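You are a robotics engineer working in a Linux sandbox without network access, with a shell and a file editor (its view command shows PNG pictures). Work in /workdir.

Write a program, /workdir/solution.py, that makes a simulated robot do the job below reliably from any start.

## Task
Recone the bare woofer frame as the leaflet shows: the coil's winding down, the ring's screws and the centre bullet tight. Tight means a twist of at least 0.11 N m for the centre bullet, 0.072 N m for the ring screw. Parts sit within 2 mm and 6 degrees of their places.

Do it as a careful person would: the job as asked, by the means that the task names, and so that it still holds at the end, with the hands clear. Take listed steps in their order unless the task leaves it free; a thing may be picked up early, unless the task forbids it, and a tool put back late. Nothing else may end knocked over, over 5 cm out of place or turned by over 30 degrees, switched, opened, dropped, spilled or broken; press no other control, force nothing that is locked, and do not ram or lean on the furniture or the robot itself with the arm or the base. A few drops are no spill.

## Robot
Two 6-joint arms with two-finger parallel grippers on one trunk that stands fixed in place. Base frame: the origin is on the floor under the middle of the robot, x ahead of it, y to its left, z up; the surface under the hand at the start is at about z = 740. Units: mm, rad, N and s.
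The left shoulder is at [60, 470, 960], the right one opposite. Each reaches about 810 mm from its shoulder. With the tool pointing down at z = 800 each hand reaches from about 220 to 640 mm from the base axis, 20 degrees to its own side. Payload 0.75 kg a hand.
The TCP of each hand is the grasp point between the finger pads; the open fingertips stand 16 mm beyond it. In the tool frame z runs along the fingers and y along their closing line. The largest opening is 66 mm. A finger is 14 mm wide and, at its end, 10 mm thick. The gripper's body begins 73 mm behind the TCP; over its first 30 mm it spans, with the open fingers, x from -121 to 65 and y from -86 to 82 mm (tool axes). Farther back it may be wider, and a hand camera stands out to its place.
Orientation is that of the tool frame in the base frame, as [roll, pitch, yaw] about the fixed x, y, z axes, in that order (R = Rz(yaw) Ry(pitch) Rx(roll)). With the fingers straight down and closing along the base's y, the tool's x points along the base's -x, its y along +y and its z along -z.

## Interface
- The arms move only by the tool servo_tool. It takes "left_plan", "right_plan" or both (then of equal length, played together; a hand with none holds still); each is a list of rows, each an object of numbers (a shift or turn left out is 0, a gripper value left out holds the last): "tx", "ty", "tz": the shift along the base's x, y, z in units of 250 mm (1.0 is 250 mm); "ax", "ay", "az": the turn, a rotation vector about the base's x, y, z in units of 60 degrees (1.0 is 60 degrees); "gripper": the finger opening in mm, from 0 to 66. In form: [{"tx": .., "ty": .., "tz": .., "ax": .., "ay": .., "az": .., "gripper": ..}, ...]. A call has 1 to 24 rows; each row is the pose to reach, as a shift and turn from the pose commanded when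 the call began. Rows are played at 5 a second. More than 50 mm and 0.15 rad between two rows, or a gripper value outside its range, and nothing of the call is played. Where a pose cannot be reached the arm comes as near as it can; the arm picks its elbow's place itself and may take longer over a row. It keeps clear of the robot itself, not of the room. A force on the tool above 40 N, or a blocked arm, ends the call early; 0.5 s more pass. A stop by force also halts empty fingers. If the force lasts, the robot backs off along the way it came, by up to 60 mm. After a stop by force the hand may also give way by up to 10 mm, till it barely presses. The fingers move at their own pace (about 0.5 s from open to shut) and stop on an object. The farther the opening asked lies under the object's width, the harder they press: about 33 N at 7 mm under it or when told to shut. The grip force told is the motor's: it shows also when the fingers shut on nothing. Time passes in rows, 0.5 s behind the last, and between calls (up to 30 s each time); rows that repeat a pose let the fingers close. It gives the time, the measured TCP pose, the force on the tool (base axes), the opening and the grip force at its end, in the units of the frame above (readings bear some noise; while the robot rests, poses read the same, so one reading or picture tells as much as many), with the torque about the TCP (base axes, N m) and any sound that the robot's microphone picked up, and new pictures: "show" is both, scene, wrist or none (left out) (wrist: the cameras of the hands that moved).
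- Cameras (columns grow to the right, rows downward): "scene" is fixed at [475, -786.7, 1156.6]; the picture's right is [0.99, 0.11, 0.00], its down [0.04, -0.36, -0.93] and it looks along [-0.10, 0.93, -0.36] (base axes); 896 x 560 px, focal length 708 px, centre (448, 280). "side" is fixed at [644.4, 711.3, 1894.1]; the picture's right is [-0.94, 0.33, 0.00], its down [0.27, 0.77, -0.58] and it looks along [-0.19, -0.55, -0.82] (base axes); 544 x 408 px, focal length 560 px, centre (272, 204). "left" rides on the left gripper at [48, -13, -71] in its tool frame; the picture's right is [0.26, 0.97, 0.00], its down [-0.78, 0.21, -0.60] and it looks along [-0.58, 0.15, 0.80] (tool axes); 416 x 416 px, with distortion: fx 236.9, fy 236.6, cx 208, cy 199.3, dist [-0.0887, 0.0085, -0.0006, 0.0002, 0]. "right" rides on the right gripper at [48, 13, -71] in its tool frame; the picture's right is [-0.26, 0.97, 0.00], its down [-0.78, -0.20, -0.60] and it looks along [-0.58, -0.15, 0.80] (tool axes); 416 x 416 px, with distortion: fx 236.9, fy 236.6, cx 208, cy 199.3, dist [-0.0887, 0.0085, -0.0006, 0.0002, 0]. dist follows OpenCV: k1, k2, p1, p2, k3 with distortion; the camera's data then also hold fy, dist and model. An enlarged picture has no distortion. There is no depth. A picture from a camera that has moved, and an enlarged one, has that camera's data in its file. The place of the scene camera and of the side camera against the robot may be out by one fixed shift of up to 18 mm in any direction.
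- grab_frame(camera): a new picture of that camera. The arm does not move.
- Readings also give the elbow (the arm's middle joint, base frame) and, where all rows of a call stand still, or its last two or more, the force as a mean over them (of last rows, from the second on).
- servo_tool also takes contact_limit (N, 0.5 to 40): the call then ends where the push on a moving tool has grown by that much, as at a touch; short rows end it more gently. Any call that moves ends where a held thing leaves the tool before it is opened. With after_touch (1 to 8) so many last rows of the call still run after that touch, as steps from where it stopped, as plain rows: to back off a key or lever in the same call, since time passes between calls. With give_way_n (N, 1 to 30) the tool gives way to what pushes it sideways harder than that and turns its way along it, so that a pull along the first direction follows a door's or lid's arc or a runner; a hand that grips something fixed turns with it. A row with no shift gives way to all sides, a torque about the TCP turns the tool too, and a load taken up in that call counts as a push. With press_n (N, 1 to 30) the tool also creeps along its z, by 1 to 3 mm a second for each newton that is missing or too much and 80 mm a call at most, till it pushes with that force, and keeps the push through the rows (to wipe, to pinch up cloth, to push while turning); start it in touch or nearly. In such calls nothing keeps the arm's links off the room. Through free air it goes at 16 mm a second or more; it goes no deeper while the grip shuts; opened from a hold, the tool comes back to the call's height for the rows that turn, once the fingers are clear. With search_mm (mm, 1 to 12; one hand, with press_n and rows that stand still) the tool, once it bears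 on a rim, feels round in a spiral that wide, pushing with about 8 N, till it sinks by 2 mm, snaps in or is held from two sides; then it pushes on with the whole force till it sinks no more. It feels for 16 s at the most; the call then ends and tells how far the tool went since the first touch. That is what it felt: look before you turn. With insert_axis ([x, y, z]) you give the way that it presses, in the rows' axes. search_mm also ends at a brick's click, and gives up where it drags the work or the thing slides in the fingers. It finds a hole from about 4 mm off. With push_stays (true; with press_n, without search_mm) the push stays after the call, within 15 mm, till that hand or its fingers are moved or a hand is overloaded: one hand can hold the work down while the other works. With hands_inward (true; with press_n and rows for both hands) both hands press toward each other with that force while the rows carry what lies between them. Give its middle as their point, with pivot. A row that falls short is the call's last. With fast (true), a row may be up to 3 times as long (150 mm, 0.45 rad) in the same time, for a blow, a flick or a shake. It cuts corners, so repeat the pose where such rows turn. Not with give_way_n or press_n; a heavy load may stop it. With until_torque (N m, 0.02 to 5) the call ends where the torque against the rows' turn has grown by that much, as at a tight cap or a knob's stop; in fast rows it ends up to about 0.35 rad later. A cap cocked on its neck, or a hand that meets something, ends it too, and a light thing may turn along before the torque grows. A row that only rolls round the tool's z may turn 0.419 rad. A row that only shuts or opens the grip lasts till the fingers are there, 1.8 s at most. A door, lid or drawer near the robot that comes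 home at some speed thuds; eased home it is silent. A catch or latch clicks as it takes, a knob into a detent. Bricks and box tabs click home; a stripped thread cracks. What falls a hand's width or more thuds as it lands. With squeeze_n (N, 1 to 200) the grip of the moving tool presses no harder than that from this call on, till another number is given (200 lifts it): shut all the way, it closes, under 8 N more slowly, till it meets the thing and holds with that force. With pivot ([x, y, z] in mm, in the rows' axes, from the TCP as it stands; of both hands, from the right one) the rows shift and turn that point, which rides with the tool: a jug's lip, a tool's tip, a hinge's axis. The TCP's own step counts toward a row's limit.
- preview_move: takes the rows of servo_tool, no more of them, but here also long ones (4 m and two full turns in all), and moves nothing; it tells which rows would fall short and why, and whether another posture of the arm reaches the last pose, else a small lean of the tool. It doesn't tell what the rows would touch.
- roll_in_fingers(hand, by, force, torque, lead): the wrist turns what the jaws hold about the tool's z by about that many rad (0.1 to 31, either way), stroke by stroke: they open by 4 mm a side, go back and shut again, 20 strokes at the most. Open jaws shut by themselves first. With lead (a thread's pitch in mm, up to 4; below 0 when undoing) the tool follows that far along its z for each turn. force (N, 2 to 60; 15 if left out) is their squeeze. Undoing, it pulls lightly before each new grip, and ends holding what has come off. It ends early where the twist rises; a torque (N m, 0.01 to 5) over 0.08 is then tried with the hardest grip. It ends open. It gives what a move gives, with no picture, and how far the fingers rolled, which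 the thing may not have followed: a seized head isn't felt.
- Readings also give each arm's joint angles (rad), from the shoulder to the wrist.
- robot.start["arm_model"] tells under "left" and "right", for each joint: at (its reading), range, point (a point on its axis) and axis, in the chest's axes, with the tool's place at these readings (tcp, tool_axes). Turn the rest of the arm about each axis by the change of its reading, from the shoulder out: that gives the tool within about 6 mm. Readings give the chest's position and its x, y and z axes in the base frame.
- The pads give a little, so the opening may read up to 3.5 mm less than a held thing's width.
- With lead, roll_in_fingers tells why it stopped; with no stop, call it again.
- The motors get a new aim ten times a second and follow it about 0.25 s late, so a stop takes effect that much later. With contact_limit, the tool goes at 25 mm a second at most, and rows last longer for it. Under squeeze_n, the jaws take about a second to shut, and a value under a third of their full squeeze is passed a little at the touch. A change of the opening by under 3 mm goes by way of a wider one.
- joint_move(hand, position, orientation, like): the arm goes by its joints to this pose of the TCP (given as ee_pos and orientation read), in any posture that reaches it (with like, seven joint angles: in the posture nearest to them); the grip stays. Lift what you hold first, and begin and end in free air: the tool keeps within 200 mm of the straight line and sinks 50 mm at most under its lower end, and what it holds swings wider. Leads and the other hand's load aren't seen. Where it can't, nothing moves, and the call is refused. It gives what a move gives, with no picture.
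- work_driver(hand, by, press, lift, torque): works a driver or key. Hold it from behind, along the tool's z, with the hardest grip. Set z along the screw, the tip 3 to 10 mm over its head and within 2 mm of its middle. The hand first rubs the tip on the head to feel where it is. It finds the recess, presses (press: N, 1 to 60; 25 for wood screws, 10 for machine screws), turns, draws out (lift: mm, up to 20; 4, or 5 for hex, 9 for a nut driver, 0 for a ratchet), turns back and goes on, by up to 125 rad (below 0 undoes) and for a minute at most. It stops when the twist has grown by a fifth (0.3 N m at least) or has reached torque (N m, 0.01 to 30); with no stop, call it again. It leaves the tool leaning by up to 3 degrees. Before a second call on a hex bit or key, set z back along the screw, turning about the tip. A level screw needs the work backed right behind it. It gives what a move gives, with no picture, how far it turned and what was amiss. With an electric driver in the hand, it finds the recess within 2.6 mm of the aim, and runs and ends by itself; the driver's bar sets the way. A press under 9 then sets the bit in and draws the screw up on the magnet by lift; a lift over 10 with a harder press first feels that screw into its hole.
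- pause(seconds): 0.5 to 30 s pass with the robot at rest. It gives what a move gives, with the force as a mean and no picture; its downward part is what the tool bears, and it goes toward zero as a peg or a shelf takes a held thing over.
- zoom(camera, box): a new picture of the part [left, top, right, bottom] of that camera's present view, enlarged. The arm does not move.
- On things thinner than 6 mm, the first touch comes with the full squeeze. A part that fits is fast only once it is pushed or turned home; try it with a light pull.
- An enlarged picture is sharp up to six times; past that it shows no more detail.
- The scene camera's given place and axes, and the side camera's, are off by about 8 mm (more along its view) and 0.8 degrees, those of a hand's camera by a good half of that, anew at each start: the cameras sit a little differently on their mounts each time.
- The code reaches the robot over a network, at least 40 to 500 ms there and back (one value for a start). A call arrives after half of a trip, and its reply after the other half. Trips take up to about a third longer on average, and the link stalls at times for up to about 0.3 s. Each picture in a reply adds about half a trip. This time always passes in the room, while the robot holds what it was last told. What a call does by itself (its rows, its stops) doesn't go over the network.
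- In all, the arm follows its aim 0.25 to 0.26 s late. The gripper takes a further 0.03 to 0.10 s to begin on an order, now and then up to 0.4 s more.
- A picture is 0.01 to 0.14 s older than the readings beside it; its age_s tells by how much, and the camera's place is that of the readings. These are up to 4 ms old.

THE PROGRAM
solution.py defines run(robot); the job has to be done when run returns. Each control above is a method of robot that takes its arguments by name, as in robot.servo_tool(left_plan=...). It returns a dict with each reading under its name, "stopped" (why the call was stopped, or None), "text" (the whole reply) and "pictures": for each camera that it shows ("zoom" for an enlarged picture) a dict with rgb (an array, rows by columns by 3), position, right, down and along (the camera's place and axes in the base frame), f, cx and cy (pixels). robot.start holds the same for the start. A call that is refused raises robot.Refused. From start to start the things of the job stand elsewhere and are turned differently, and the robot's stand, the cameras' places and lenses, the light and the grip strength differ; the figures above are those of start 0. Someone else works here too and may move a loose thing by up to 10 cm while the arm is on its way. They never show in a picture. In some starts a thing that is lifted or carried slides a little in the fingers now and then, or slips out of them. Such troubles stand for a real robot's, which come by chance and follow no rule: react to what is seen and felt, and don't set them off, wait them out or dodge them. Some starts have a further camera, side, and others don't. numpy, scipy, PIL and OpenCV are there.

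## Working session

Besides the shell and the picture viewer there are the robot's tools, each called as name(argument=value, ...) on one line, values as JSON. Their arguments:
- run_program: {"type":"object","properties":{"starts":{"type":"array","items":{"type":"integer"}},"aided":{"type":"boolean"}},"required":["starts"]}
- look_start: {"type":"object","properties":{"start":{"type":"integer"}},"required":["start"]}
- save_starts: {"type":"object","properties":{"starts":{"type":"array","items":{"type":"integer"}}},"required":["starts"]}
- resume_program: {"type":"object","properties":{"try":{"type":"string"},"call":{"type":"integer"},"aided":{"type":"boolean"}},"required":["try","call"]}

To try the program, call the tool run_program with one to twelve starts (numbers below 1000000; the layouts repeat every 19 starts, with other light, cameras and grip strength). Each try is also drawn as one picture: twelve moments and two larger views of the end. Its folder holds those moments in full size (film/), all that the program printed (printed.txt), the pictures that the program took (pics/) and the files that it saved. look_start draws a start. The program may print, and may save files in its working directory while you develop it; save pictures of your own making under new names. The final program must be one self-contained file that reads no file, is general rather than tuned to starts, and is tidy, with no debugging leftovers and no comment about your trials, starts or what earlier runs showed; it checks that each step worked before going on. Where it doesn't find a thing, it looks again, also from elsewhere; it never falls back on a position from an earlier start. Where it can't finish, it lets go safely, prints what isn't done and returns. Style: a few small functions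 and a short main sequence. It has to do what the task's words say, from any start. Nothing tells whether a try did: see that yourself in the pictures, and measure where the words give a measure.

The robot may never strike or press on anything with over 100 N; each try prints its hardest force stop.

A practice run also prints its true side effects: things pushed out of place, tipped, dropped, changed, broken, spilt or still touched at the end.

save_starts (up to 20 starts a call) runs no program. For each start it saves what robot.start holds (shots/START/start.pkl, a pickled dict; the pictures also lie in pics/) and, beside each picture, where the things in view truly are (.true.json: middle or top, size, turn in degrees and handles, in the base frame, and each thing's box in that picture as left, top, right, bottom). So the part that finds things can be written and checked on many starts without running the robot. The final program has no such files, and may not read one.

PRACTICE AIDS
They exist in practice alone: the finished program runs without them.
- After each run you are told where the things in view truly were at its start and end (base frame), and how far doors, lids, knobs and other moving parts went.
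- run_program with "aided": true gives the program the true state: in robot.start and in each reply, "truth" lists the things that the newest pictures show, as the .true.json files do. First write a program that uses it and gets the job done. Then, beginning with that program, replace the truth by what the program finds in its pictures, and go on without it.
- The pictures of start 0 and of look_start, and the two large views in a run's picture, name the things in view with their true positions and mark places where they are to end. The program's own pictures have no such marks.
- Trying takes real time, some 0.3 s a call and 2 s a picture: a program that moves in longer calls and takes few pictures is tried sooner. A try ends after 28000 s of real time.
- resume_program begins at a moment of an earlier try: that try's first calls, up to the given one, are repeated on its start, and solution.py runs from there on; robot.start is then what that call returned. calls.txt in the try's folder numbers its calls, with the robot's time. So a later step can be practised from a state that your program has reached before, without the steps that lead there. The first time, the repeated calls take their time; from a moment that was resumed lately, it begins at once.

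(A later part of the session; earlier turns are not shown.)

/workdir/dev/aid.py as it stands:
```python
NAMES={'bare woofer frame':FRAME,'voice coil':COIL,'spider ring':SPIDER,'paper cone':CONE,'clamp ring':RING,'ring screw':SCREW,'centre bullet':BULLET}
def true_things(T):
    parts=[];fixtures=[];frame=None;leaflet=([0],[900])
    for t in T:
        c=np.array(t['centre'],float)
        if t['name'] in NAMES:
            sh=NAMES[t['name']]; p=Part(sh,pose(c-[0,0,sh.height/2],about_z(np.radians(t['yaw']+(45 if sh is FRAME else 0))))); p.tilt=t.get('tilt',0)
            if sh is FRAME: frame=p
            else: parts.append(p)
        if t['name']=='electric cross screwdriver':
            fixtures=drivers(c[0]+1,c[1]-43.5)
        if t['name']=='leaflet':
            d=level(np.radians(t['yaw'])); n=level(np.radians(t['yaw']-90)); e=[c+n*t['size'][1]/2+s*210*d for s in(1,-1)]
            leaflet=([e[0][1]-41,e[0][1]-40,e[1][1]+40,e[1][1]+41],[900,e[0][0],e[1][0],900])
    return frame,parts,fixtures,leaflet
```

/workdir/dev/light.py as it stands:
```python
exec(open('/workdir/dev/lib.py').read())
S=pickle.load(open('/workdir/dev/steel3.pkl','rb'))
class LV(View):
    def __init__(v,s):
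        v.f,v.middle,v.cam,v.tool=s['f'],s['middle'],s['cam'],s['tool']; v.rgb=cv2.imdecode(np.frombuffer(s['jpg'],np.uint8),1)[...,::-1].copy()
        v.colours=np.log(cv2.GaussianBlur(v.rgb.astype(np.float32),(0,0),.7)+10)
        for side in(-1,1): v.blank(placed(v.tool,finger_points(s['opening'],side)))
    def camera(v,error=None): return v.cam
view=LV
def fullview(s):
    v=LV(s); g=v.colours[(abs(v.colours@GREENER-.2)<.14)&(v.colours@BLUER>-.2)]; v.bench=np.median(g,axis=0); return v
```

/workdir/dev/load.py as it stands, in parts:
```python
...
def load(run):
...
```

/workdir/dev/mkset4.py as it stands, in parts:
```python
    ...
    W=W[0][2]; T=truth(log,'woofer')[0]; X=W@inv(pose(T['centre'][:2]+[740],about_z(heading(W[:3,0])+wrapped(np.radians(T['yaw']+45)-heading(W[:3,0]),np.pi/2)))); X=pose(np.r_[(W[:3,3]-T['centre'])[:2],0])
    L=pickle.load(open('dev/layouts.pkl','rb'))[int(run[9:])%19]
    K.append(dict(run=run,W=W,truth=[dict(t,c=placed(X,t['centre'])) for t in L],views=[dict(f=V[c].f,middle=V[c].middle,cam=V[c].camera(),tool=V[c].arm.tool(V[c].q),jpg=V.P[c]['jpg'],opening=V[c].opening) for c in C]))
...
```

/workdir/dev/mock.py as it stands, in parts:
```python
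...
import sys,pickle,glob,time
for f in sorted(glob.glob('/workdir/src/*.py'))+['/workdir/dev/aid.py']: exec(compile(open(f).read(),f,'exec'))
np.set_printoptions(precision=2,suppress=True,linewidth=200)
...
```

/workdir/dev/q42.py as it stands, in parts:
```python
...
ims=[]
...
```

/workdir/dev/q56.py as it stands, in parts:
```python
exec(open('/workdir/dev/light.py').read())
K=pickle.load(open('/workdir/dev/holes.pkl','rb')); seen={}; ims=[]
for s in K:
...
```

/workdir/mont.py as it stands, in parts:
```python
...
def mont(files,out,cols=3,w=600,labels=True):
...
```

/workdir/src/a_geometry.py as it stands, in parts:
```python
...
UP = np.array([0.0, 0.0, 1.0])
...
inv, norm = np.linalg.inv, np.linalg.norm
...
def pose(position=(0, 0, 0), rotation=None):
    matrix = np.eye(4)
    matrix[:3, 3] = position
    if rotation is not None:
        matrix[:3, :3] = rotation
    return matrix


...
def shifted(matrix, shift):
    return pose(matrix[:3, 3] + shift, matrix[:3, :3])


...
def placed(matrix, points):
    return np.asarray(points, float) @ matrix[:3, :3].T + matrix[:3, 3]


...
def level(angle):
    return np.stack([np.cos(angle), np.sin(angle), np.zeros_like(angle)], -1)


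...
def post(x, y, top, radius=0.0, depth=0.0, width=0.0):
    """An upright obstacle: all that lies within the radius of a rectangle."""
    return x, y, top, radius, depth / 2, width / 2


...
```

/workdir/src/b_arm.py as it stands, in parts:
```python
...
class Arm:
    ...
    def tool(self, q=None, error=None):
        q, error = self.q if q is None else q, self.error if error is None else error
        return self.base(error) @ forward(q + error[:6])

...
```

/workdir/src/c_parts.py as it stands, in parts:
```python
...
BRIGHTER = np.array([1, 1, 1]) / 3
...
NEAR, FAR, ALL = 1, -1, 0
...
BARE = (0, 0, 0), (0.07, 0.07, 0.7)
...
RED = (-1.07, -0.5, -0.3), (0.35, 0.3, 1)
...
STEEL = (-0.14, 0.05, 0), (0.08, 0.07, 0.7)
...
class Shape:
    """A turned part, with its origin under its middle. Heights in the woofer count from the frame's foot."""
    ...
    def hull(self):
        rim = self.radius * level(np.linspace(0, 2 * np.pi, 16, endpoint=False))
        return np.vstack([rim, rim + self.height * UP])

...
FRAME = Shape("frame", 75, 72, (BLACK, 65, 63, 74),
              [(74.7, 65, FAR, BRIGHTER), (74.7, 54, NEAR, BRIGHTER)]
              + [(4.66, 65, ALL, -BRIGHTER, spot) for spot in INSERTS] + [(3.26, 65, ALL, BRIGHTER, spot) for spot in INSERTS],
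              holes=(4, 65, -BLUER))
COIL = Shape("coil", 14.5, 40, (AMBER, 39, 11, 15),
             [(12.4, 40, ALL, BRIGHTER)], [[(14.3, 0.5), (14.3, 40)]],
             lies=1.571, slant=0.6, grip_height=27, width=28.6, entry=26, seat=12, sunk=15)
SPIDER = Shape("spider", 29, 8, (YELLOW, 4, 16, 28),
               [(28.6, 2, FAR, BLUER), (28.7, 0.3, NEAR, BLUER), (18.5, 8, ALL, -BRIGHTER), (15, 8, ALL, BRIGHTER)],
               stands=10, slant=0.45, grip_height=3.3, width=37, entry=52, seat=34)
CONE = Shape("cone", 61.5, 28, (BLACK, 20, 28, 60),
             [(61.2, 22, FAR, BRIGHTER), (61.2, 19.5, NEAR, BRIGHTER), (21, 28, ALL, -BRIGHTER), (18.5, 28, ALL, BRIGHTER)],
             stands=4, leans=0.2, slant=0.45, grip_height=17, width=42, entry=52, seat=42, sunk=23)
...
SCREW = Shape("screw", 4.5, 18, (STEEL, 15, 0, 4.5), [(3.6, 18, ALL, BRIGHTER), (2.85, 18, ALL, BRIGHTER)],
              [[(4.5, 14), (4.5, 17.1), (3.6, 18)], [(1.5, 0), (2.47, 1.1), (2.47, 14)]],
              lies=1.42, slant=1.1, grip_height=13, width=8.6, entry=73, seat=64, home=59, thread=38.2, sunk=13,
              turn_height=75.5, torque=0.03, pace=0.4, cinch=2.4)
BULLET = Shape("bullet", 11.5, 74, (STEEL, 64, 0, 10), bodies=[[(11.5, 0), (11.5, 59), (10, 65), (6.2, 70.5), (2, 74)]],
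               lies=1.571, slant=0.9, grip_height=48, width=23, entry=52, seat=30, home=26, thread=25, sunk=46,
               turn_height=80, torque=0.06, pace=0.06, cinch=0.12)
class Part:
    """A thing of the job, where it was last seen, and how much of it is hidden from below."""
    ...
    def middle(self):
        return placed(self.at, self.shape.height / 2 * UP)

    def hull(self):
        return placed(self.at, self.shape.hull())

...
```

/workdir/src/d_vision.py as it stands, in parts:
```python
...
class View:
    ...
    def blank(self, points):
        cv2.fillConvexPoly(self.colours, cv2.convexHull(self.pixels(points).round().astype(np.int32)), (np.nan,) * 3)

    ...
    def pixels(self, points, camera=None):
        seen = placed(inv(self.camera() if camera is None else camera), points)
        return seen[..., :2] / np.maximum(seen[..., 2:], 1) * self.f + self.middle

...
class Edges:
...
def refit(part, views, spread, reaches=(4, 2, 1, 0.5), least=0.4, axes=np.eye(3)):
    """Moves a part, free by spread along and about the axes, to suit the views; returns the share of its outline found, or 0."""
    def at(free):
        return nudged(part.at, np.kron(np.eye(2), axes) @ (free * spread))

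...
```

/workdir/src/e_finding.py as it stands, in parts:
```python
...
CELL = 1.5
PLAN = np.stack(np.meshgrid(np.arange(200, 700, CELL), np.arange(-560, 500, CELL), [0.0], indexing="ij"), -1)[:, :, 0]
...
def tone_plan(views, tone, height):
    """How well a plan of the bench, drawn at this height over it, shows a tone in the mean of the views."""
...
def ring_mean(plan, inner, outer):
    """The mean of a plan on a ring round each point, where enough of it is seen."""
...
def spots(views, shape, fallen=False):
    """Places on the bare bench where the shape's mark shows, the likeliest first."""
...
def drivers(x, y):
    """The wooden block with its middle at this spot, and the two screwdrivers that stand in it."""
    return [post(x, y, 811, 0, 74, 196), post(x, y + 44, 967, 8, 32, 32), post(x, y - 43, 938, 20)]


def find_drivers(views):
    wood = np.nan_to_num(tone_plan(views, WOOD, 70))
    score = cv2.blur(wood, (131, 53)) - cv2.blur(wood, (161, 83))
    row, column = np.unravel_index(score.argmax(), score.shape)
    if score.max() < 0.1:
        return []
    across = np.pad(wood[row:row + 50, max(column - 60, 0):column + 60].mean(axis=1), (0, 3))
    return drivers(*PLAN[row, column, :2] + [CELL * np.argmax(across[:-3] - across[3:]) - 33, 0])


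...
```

View /workdir/v/a.png

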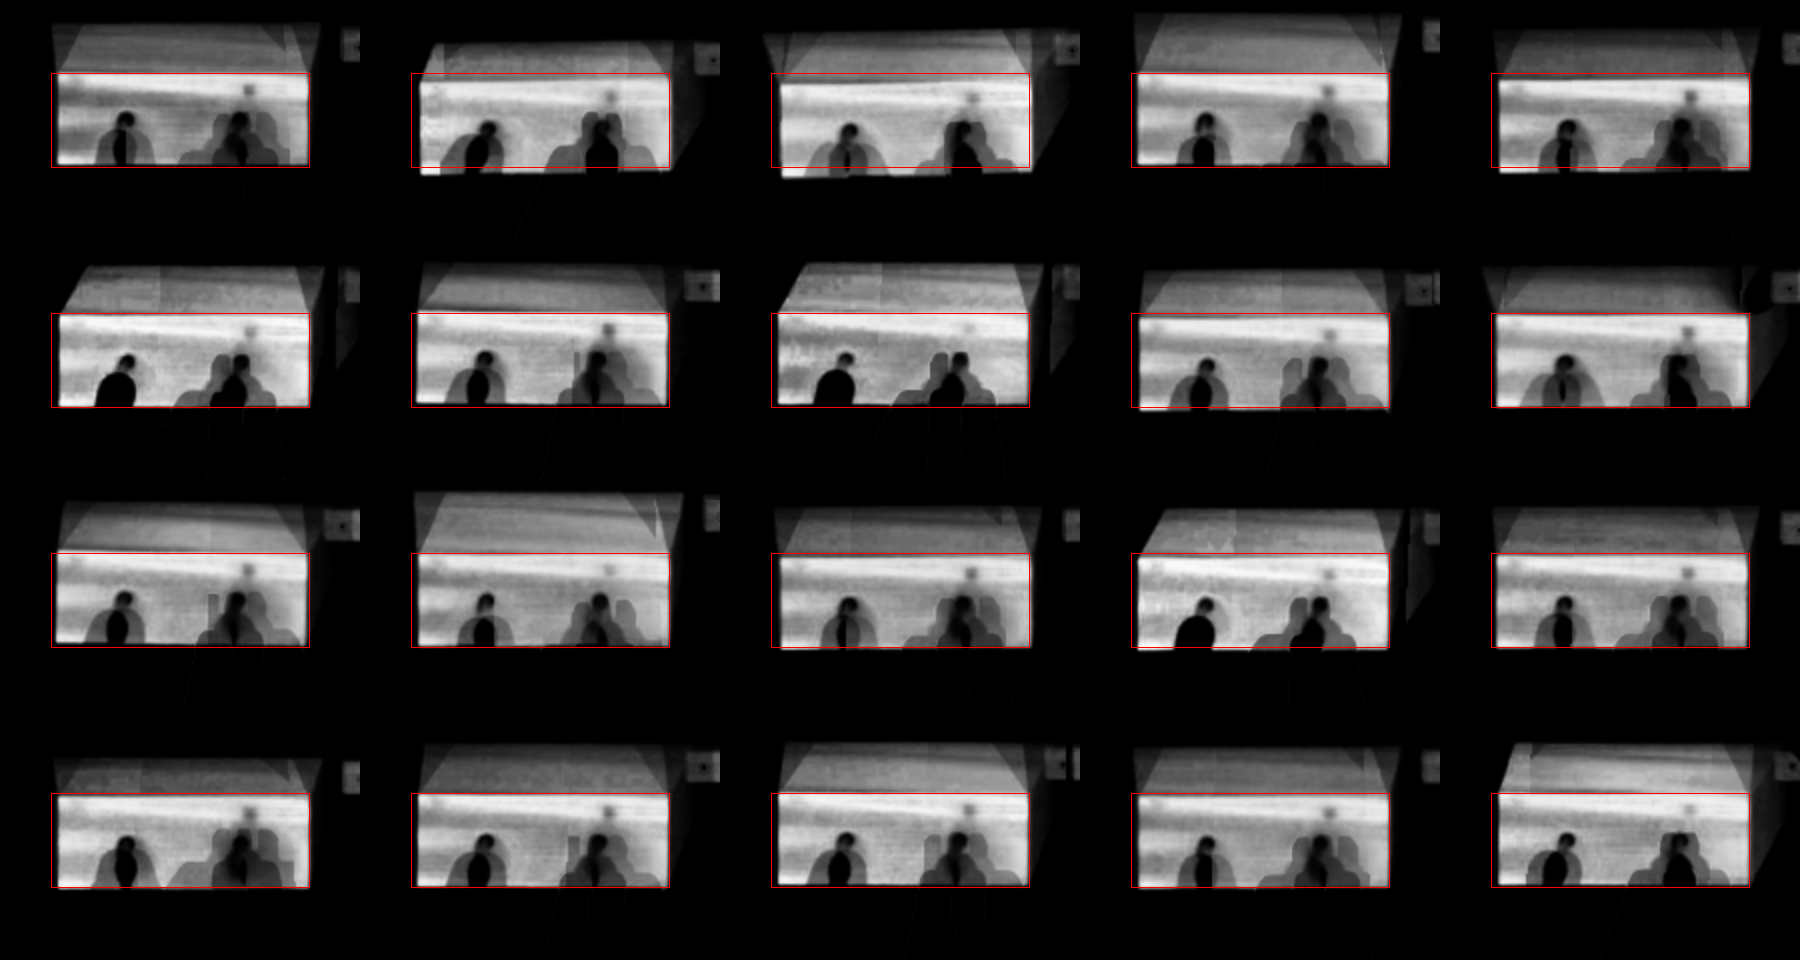

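```bash
cd /workdir && python3 - <<'E'
import pickle
print([t for t in pickle.load(open('dev/layouts.pkl','rb'))[0] if 'way bar' in t['name'] or t['name']=='cross screwdriver'])
s=open('src/e_finding.py').read()
s=s.replace("return [post(x, y, 811, 0, 74, 196), post(x, y + 44, 967, 8, 32, 32), post(x, y - 43, 938, 20)]","return [post(x, y, 811, 0, 72, 190), post(x, y + 41, 967, 8, 30, 30), post(x - 6, y + 41, 856, 6, 52), post(x, y - 45, 938, 18)]").replace("across[3:]) - 33","across[3:]) - 31")
open('src/e_finding.py','w').write(s)
s=open('dev/aid.py').read(); open('dev/aid.py','w').write(s.replace("c[1]-43.5","c[1]-41"))
E
cat > dev/q59.py <<'E'
exec(open('/workdir/dev/light.py').read())
K=pickle.load(open('dev/surveys.pkl','rb'))
def sides(bare,spot,clear):
    d=PLAN-spot*[1,1,0]; r=norm(d,axis=2); a=((np.arctan2(d[...,1],d[...,0])+np.pi/4)//(np.pi/2))%4
    return [np.nanmean(bare[(r>clear)&(r<clear+21)&(a==i)]) for i in range(4)]
import warnings; warnings.simplefilter('ignore')
for k in K:
    V=[fullview(s) for s in k['views']]; T=k['truth']; out=[]
    parts=[Part(FRAME,k['W'])]+[Part(NAMES[t['name']],pose(t['c']-NAMES[t['name']].height/2*UP)) for t in T if NAMES.get(t['name']) in(CONE,SPIDER,COIL,BULLET)]
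    for v in V:
        for p in parts: v.blank(p.hull())
    S=np.array([t['c'] for t in T if t['name']=='ring screw']); bare=tone_plan(V,BARE,15); plan=tone_plan(V,STEEL,15); sc=ring_mean(plan,0,4.5)-1.5*np.nan_to_num(ring_mean(plan,8.5,14.5))
    for sp in islice(spots(V,SCREW),6):
        d=norm((S-sp)[:,:2],axis=1).min(); i=tuple(((sp-PLAN[0,0])[:2]/CELL).round().astype(int))
        out.append((f'{d:.0f}' if d<9 else f'FALSE{sp[:2].round()}')+f' {sc[i]:.2f}/{np.nanmin(sides(bare,sp,8.5)):.2f}')
    print(k['run'][2:],' | '.join(out))
E
export OMP_NUM_THREADS=1 OPENBLAS_NUM_THREADS=1; python3 dev/q59.py
```

```text
[{'name': 'way bar (green end pushed in: it drives in; red: o', 'centre': [544.0, -247.0, 848.0], 'moves': 'slides', 'axis': [-1.0, 0.0, -0.01], 'now': 5.0, 'shut_open': [-5.0, 5.0]}, {'name': 'cross screwdriver', 'centre': [550.0, -334.0, 841.0], 'size': [32.0, 28.0, 190.0], 'yaw': -90.0, 'tilt': 1, 'foot_top_z': [746.0, 936.0], 'box': [158, 84, 172, 102]}]
9_start1 1 0.44/0.94 | 0 0.36/0.92 | 0 0.35/0.91 | 1 0.34/0.91 | FALSE[692. 496.] 0.28/0.61 | FALSE[532. 498.] 0.26/0.59
9_start10 0 0.40/0.93 | 1 0.40/0.93 | 2 0.34/0.96 | 1 0.25/0.80 | FALSE[ 604. -521.] 0.23/0.22
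9_start12 4 0.57/0.95 | 4 0.56/0.64 | 2 0.38/0.82 | 2 0.37/0.92 | FALSE[ 692. -394.] 0.24/0.01 | FALSE[ 632. -202.] 0.18/0.17
9_start2 2 0.45/0.95 | 2 0.44/0.89 | 4 0.43/0.94 | 2 0.33/0.21 | FALSE[700. 259.] 0.26/0.46 | FALSE[ 620. -462.] 0.23/0.28
9_start4 3 0.40/0.90 | 1 0.34/0.92 | 2 0.24/0.72 | FALSE[ 654. -526.] 0.21/0.27 | FALSE[550. 448.] 0.18/0.00
9_start5 1 0.45/0.93 | 2 0.22/0.92 | 4 0.22/0.92 | FALSE[700.  13.] 0.21/0.32 | FALSE[ 616. -515.] 0.20/0.28 | 2 0.19/0.61
9_start6 1 0.45/0.95 | 1 0.31/0.89 | 1 0.30/0.87 | 4 0.27/0.90 | FALSE[641. 151.] 0.17/0.13
9_start7 2 0.48/0.82 | 2 0.42/0.93 | 2 0.37/0.92 | 5 0.31/0.77
9_start8 2 0.42/0.91 | 2 0.37/0.90 | 1 0.34/0.96 | 1 0.29/0.88
0_start38 0 0.37/0.89 | 1 0.37/0.80 | 1 0.35/0.96 | 1 0.32/0.92 | FALSE[ 700. -126.] 0.29/0.25
0_start39 1 0.42/0.95 | FALSE[533. 499.] 0.42/0.55 | 1 0.38/0.91 | 0 0.37/0.92 | FALSE[587. 498.] 0.36/0.56 | 0 0.34/0.90
0_start41 3 0.35/0.80 | 6 0.33/0.11 | 3 0.33/0.91 | 4 0.26/0.92 | FALSE[634. 136.] 0.19/0.20
0_start42 1 0.37/0.76 | 2 0.36/0.94 | 1 0.34/0.93 | 0 0.26/0.71 | FALSE[554. 448.] 0.20/0.00 | FALSE[ 656. -526.] 0.19/0.25
0_start43 FALSE[252. -54.] 0.41/0.66 | 1 0.40/0.94 | 1 0.23/0.89 | 2 0.21/0.59 | FALSE[700.  19.] 0.21/0.23 | FALSE[ 614. -515.] 0.20/0.24
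0_start44 1 0.52/0.93 | 2 0.40/0.87 | 4 0.31/0.93 | 3 0.30/0.91 | FALSE[641. 152.] 0.19/0.16
0_start48 1 0.45/0.92 | 1 0.39/0.93 | 1 0.34/0.94 | 1 0.25/0.80 | FALSE[ 604. -520.] 0.25/0.31
0_start49 1 0.56/0.90 | 1 0.46/0.91 | 1 0.32/0.80 | 3 0.28/0.94 | FALSE[515. 450.] 0.22/0.00 | FALSE[ 558. -520.] 0.20/0.29
0_start51 3 0.41/0.89 | 1 0.39/0.89 | 1 0.31/0.79 | FALSE[700. 132.] 0.24/0.47 | 2 0.22/0.55 | FALSE[696. 106.] 0.17/0.36
0_start52 1 0.49/0.41 | 1 0.41/0.94 | 2 0.40/0.25 | 1 0.39/0.94
0_start54 0 0.40/0.86 | 0 0.35/0.92 | 1 0.30/0.92 | FALSE[ 608. -518.] 0.25/0.27 | 0 0.21/0.96 | FALSE[532. 451.] 0.18/0.00
0_start55 1 0.61/0.89 | 1 0.40/0.95 | 1 0.33/0.91 | 2 0.33/0.96 | FALSE[700.  36.] 0.29/0.41
```

```bash
cd /workdir && cat dev/q52.py; cat > dev/q60.py <<'E'
exec(open('/workdir/dev/light.py').read())
from collections import Counter
print(Counter(s['g'] if 'g' in s else s.get('group') for s in S), S[0].keys())
L=pickle.load(open('dev/layouts.pkl','rb')); P=np.array([t['centre'] for l in L for t in l if t['name'] in NAMES]); print(P.min(0),P.max(0))
E
python3 dev/q60.py
```

```text
exec(open('/workdir/dev/light.py').read())
import time
if len(sys.argv)>2: exec(open(sys.argv[2]).read())
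rng=np.random.default_rng(0); pc=lambda x:np.percentile(x,[0,5,25,50,75,95,100]).round(2)
for g in sys.argv[1].split(','):
    Q=[];E=[];t0=time.time(); L=[s for s in S if s['g']==g]
    for s in L:
        v=view(s); sh=SH[s['name']]; p=Part(sh,s['at'],sh.sunk*(s['who']=='sighted')); ax=v.tool[:3,:3]
        if s['who']=='pick':
            q=refit(p,[v],np.array([3,3,0,0,0,.04]),(6,4,2,1,.5),0); a=rng.uniform(0,6.3); r=Part(sh,shifted(p.at,level(a)*rng.uniform(1,5))); q2=refit(r,[v],np.array([3,3,0,0,0,.04]),(6,4,2,1,.5),0); E.append(norm(r.middle()-p.middle()))
        elif s['who']=='gauge_grip':
            sp=[1,.6,0,.02,.06,0] if sh is SCREW else [2,.6,1.5,.01,.06,0]; q=refit(p,[v],np.array(sp),(2,1,.5),0,axes=ax)
            r=Part(sh,nudged(p.at,np.kron(np.eye(2),ax)@(rng.normal(size=6)*sp*.7))); refit(r,[v],np.array(sp),(2,1,.5),0,axes=ax); E.append(norm(v.pixels(r.at[:3,3])-v.pixels(p.at[:3,3]))*90/v.f)
        else:
            sp=[2,2,3,.04,.04,0]; q=refit(p,[v],np.array(sp),least=0); r=Part(sh,shifted(p.at,level(rng.uniform(0,6.3))*rng.uniform(0,2.5)),p.sunk); refit(r,[v],np.array(sp),least=0); E.append(norm(v.pixels(r.middle())-v.pixels(p.middle()))*130/v.f)
        Q.append(q); s['q']=round(q,2); s['at']=p.at; s['e']=E[-1]
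    E=np.array(E); print(g,len(L),'share',pc(Q),'repeat<.4 %.2f <1 %.2f'%((E<.4).mean(),(E<1).mean()),round(time.time()-t0))
pickle.dump(S,open('/workdir/dev/steel2.pkl','wb'))
Counter({'held': 153, 'up': 89, 'seated': 76, 'b_gaug': 55, 'NEGheld': 41, 'NEG': 25, 'b_pick': 18, 'b_sigh': 14, 'lying': 7}) dict_keys(['who', 'name', 'run', 'call', 'at', 'q', 'true', 'd', 'g', 'jpg', 'cam', 'tool', 'f', 'middle', 'opening'])Traceback (most recent call last):
  File "/workdir/dev/q60.py", line 4, in <module>
    L=pickle.load(open('dev/layouts.pkl','rb')); P=np.array([t['centre'] for l in L for t in l if t['name'] in NAMES]); print(P.min(0),P.max(0))
                                                                                             ^
TypeError: 'int' object is not iterable
```

```bash
cd /workdir && cat > dev/q60.py <<'E'
exec(open('/workdir/dev/light.py').read())
L=pickle.load(open('dev/layouts.pkl','rb')); P=np.array([t['centre'] for l in L.values() for t in l if t['name'] in NAMES]); print(P.min(0),P.max(0))
pc=lambda x:np.percentile(x,[0,2,5,25,50,75,95,100]).round(2)
for g in('held','NEGheld'):
  for sunk,reaches in((0,(4,2,1,.5)),(13,(4,2,1,.5)),(8,(2,1,.5))):
    Q=[];M=[]
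    for s in S:
        if s['g']!=g: continue
        v=view(s); p=Part(SCREW,s['at'],sunk); Q.append(refit(p,[v],np.array([1.5,.6,.7,.02,.06,0]),reaches,0,axes=v.tool[:3,:3])); M.append(norm(p.middle()-Part(SCREW,s['at']).middle()))
    print(g,sunk,pc(Q),'moved',pc(M))
    if g=='held' and sunk==0: print([(s['run'][-2:],s['call'],round(q,2)) for s,q in zip([s for s in S if s['g']==g],Q) if q<.68])
E
export OMP_NUM_THREADS=1 OPENBLAS_NUM_THREADS=1; python3 dev/q60.py
```

```text
[ 281. -426.  744.] [620. 398. 777.]
held 0 [0.28 0.3  0.47 0.78 0.88 0.93 0.98 1.  ] moved [0.04 0.07 0.11 0.28 0.55 1.28 2.4  4.13]
[('41', 577, np.float64(0.4)), ('44', 495, np.float64(0.62)), ('49', 697, np.float64(0.67)), ('49', 713, np.float64(0.48)), ('49', 715, np.float64(0.38)), ('49', 729, np.float64(0.44)), ('49', 752, np.float64(0.51)), ('49', 1009, np.float64(0.66)), ('49', 1011, np.float64(0.47)), ('49', 1027, np.float64(0.3)), ('49', 1029, np.float64(0.29)), ('49', 1052, np.float64(0.28)), ('49', 1054, np.float64(0.29)), ('52', 652, np.float64(0.63))]
held 13 [0.15 0.19 0.35 0.85 0.9  0.94 0.99 1.  ] moved [0.05 0.07 0.11 0.26 0.51 1.33 3.04 4.39]
held 8 [0.18 0.21 0.36 0.85 0.9  0.94 0.99 1.  ] moved [0.03 0.08 0.11 0.27 0.55 1.17 2.15 2.98]
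NEGheld 0 [0.24 0.25 0.27 0.36 0.4  0.45 0.53 0.6 ] moved [0.12 0.59 0.9  1.48 3.26 3.8  4.17 4.7 ]
NEGheld 13 [0.24 0.27 0.28 0.39 0.49 0.55 0.64 0.7 ] moved [0.23 0.33 0.73 1.58 2.93 3.78 4.29 4.68]
NEGheld 8 [0.31 0.32 0.34 0.46 0.49 0.54 0.59 0.62] moved [0.19 0.2  0.31 0.65 1.08 1.68 2.47 2.68]
```

```bash
cd /workdir && cat > dev/q61.py <<'E'
exec(open('/workdir/dev/light.py').read())
K=pickle.load(open('/workdir/dev/holes.pkl','rb')); ims=[]; rng=np.random.default_rng(0); R=[]
HOLE=Shape("hole",3.2,0,(RED,0,0,0),[(3.15,0,ALL,BRIGHTER)])
for s in K:
    v=view(s); v.blank(placed(s['at'],SCREW.hull())); p=Part(HOLE,pose(s['m']+72.6*UP)); u=v.pixels(p.at[:3,3])
    if not (40<u).all() or not (u<376).all(): continue
    q=refit(p,[v],[1,1,.7,0,0,0],(2,1,.5),0); r=Part(HOLE,shifted(p.at,level(rng.uniform(0,6.3))*1.7)); q2=refit(r,[v],[1,1,.7,0,0,0],(2,1,.5),0)
    R.append((q,norm((p.at[:3,3]-s['m'])[:2]),q2,norm((r.at-p.at)[:2,3]))); im=v.rgb.copy()
    for w in v.pixels(placed(p.at,3.15*level(np.linspace(0,6.28,16)))): cv2.circle(im,tuple(np.round(w).astype(int).tolist()),1,(0,255,255),-1)
    u=np.clip(u,70,346).astype(int); im=cv2.resize(im[u[1]-70:u[1]+70,u[0]-70:u[0]+70],(200,200)); cv2.putText(im,f"{q:.2f} {R[-1][1]:.1f}",(3,14),0,.5,(255,255,0)); ims.append(im)
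print(len(R)); print(np.percentile(R,[0,10,25,50,75,90,100],axis=0).T); mont(ims[::2][:32],'v/a.png',8,200)
E
export OMP_NUM_THREADS=1 OPENBLAS_NUM_THREADS=1; python3 dev/q61.py
```

```text
80
[[0.   0.26 0.4  0.7  0.91 1.   1.  ]
 [0.   0.1  0.23 0.42 0.58 0.87 1.87]
 [0.   0.2  0.39 0.7  0.9  1.   1.  ]
 [0.01 0.07 0.13 0.22 0.39 1.25 2.97]]
```

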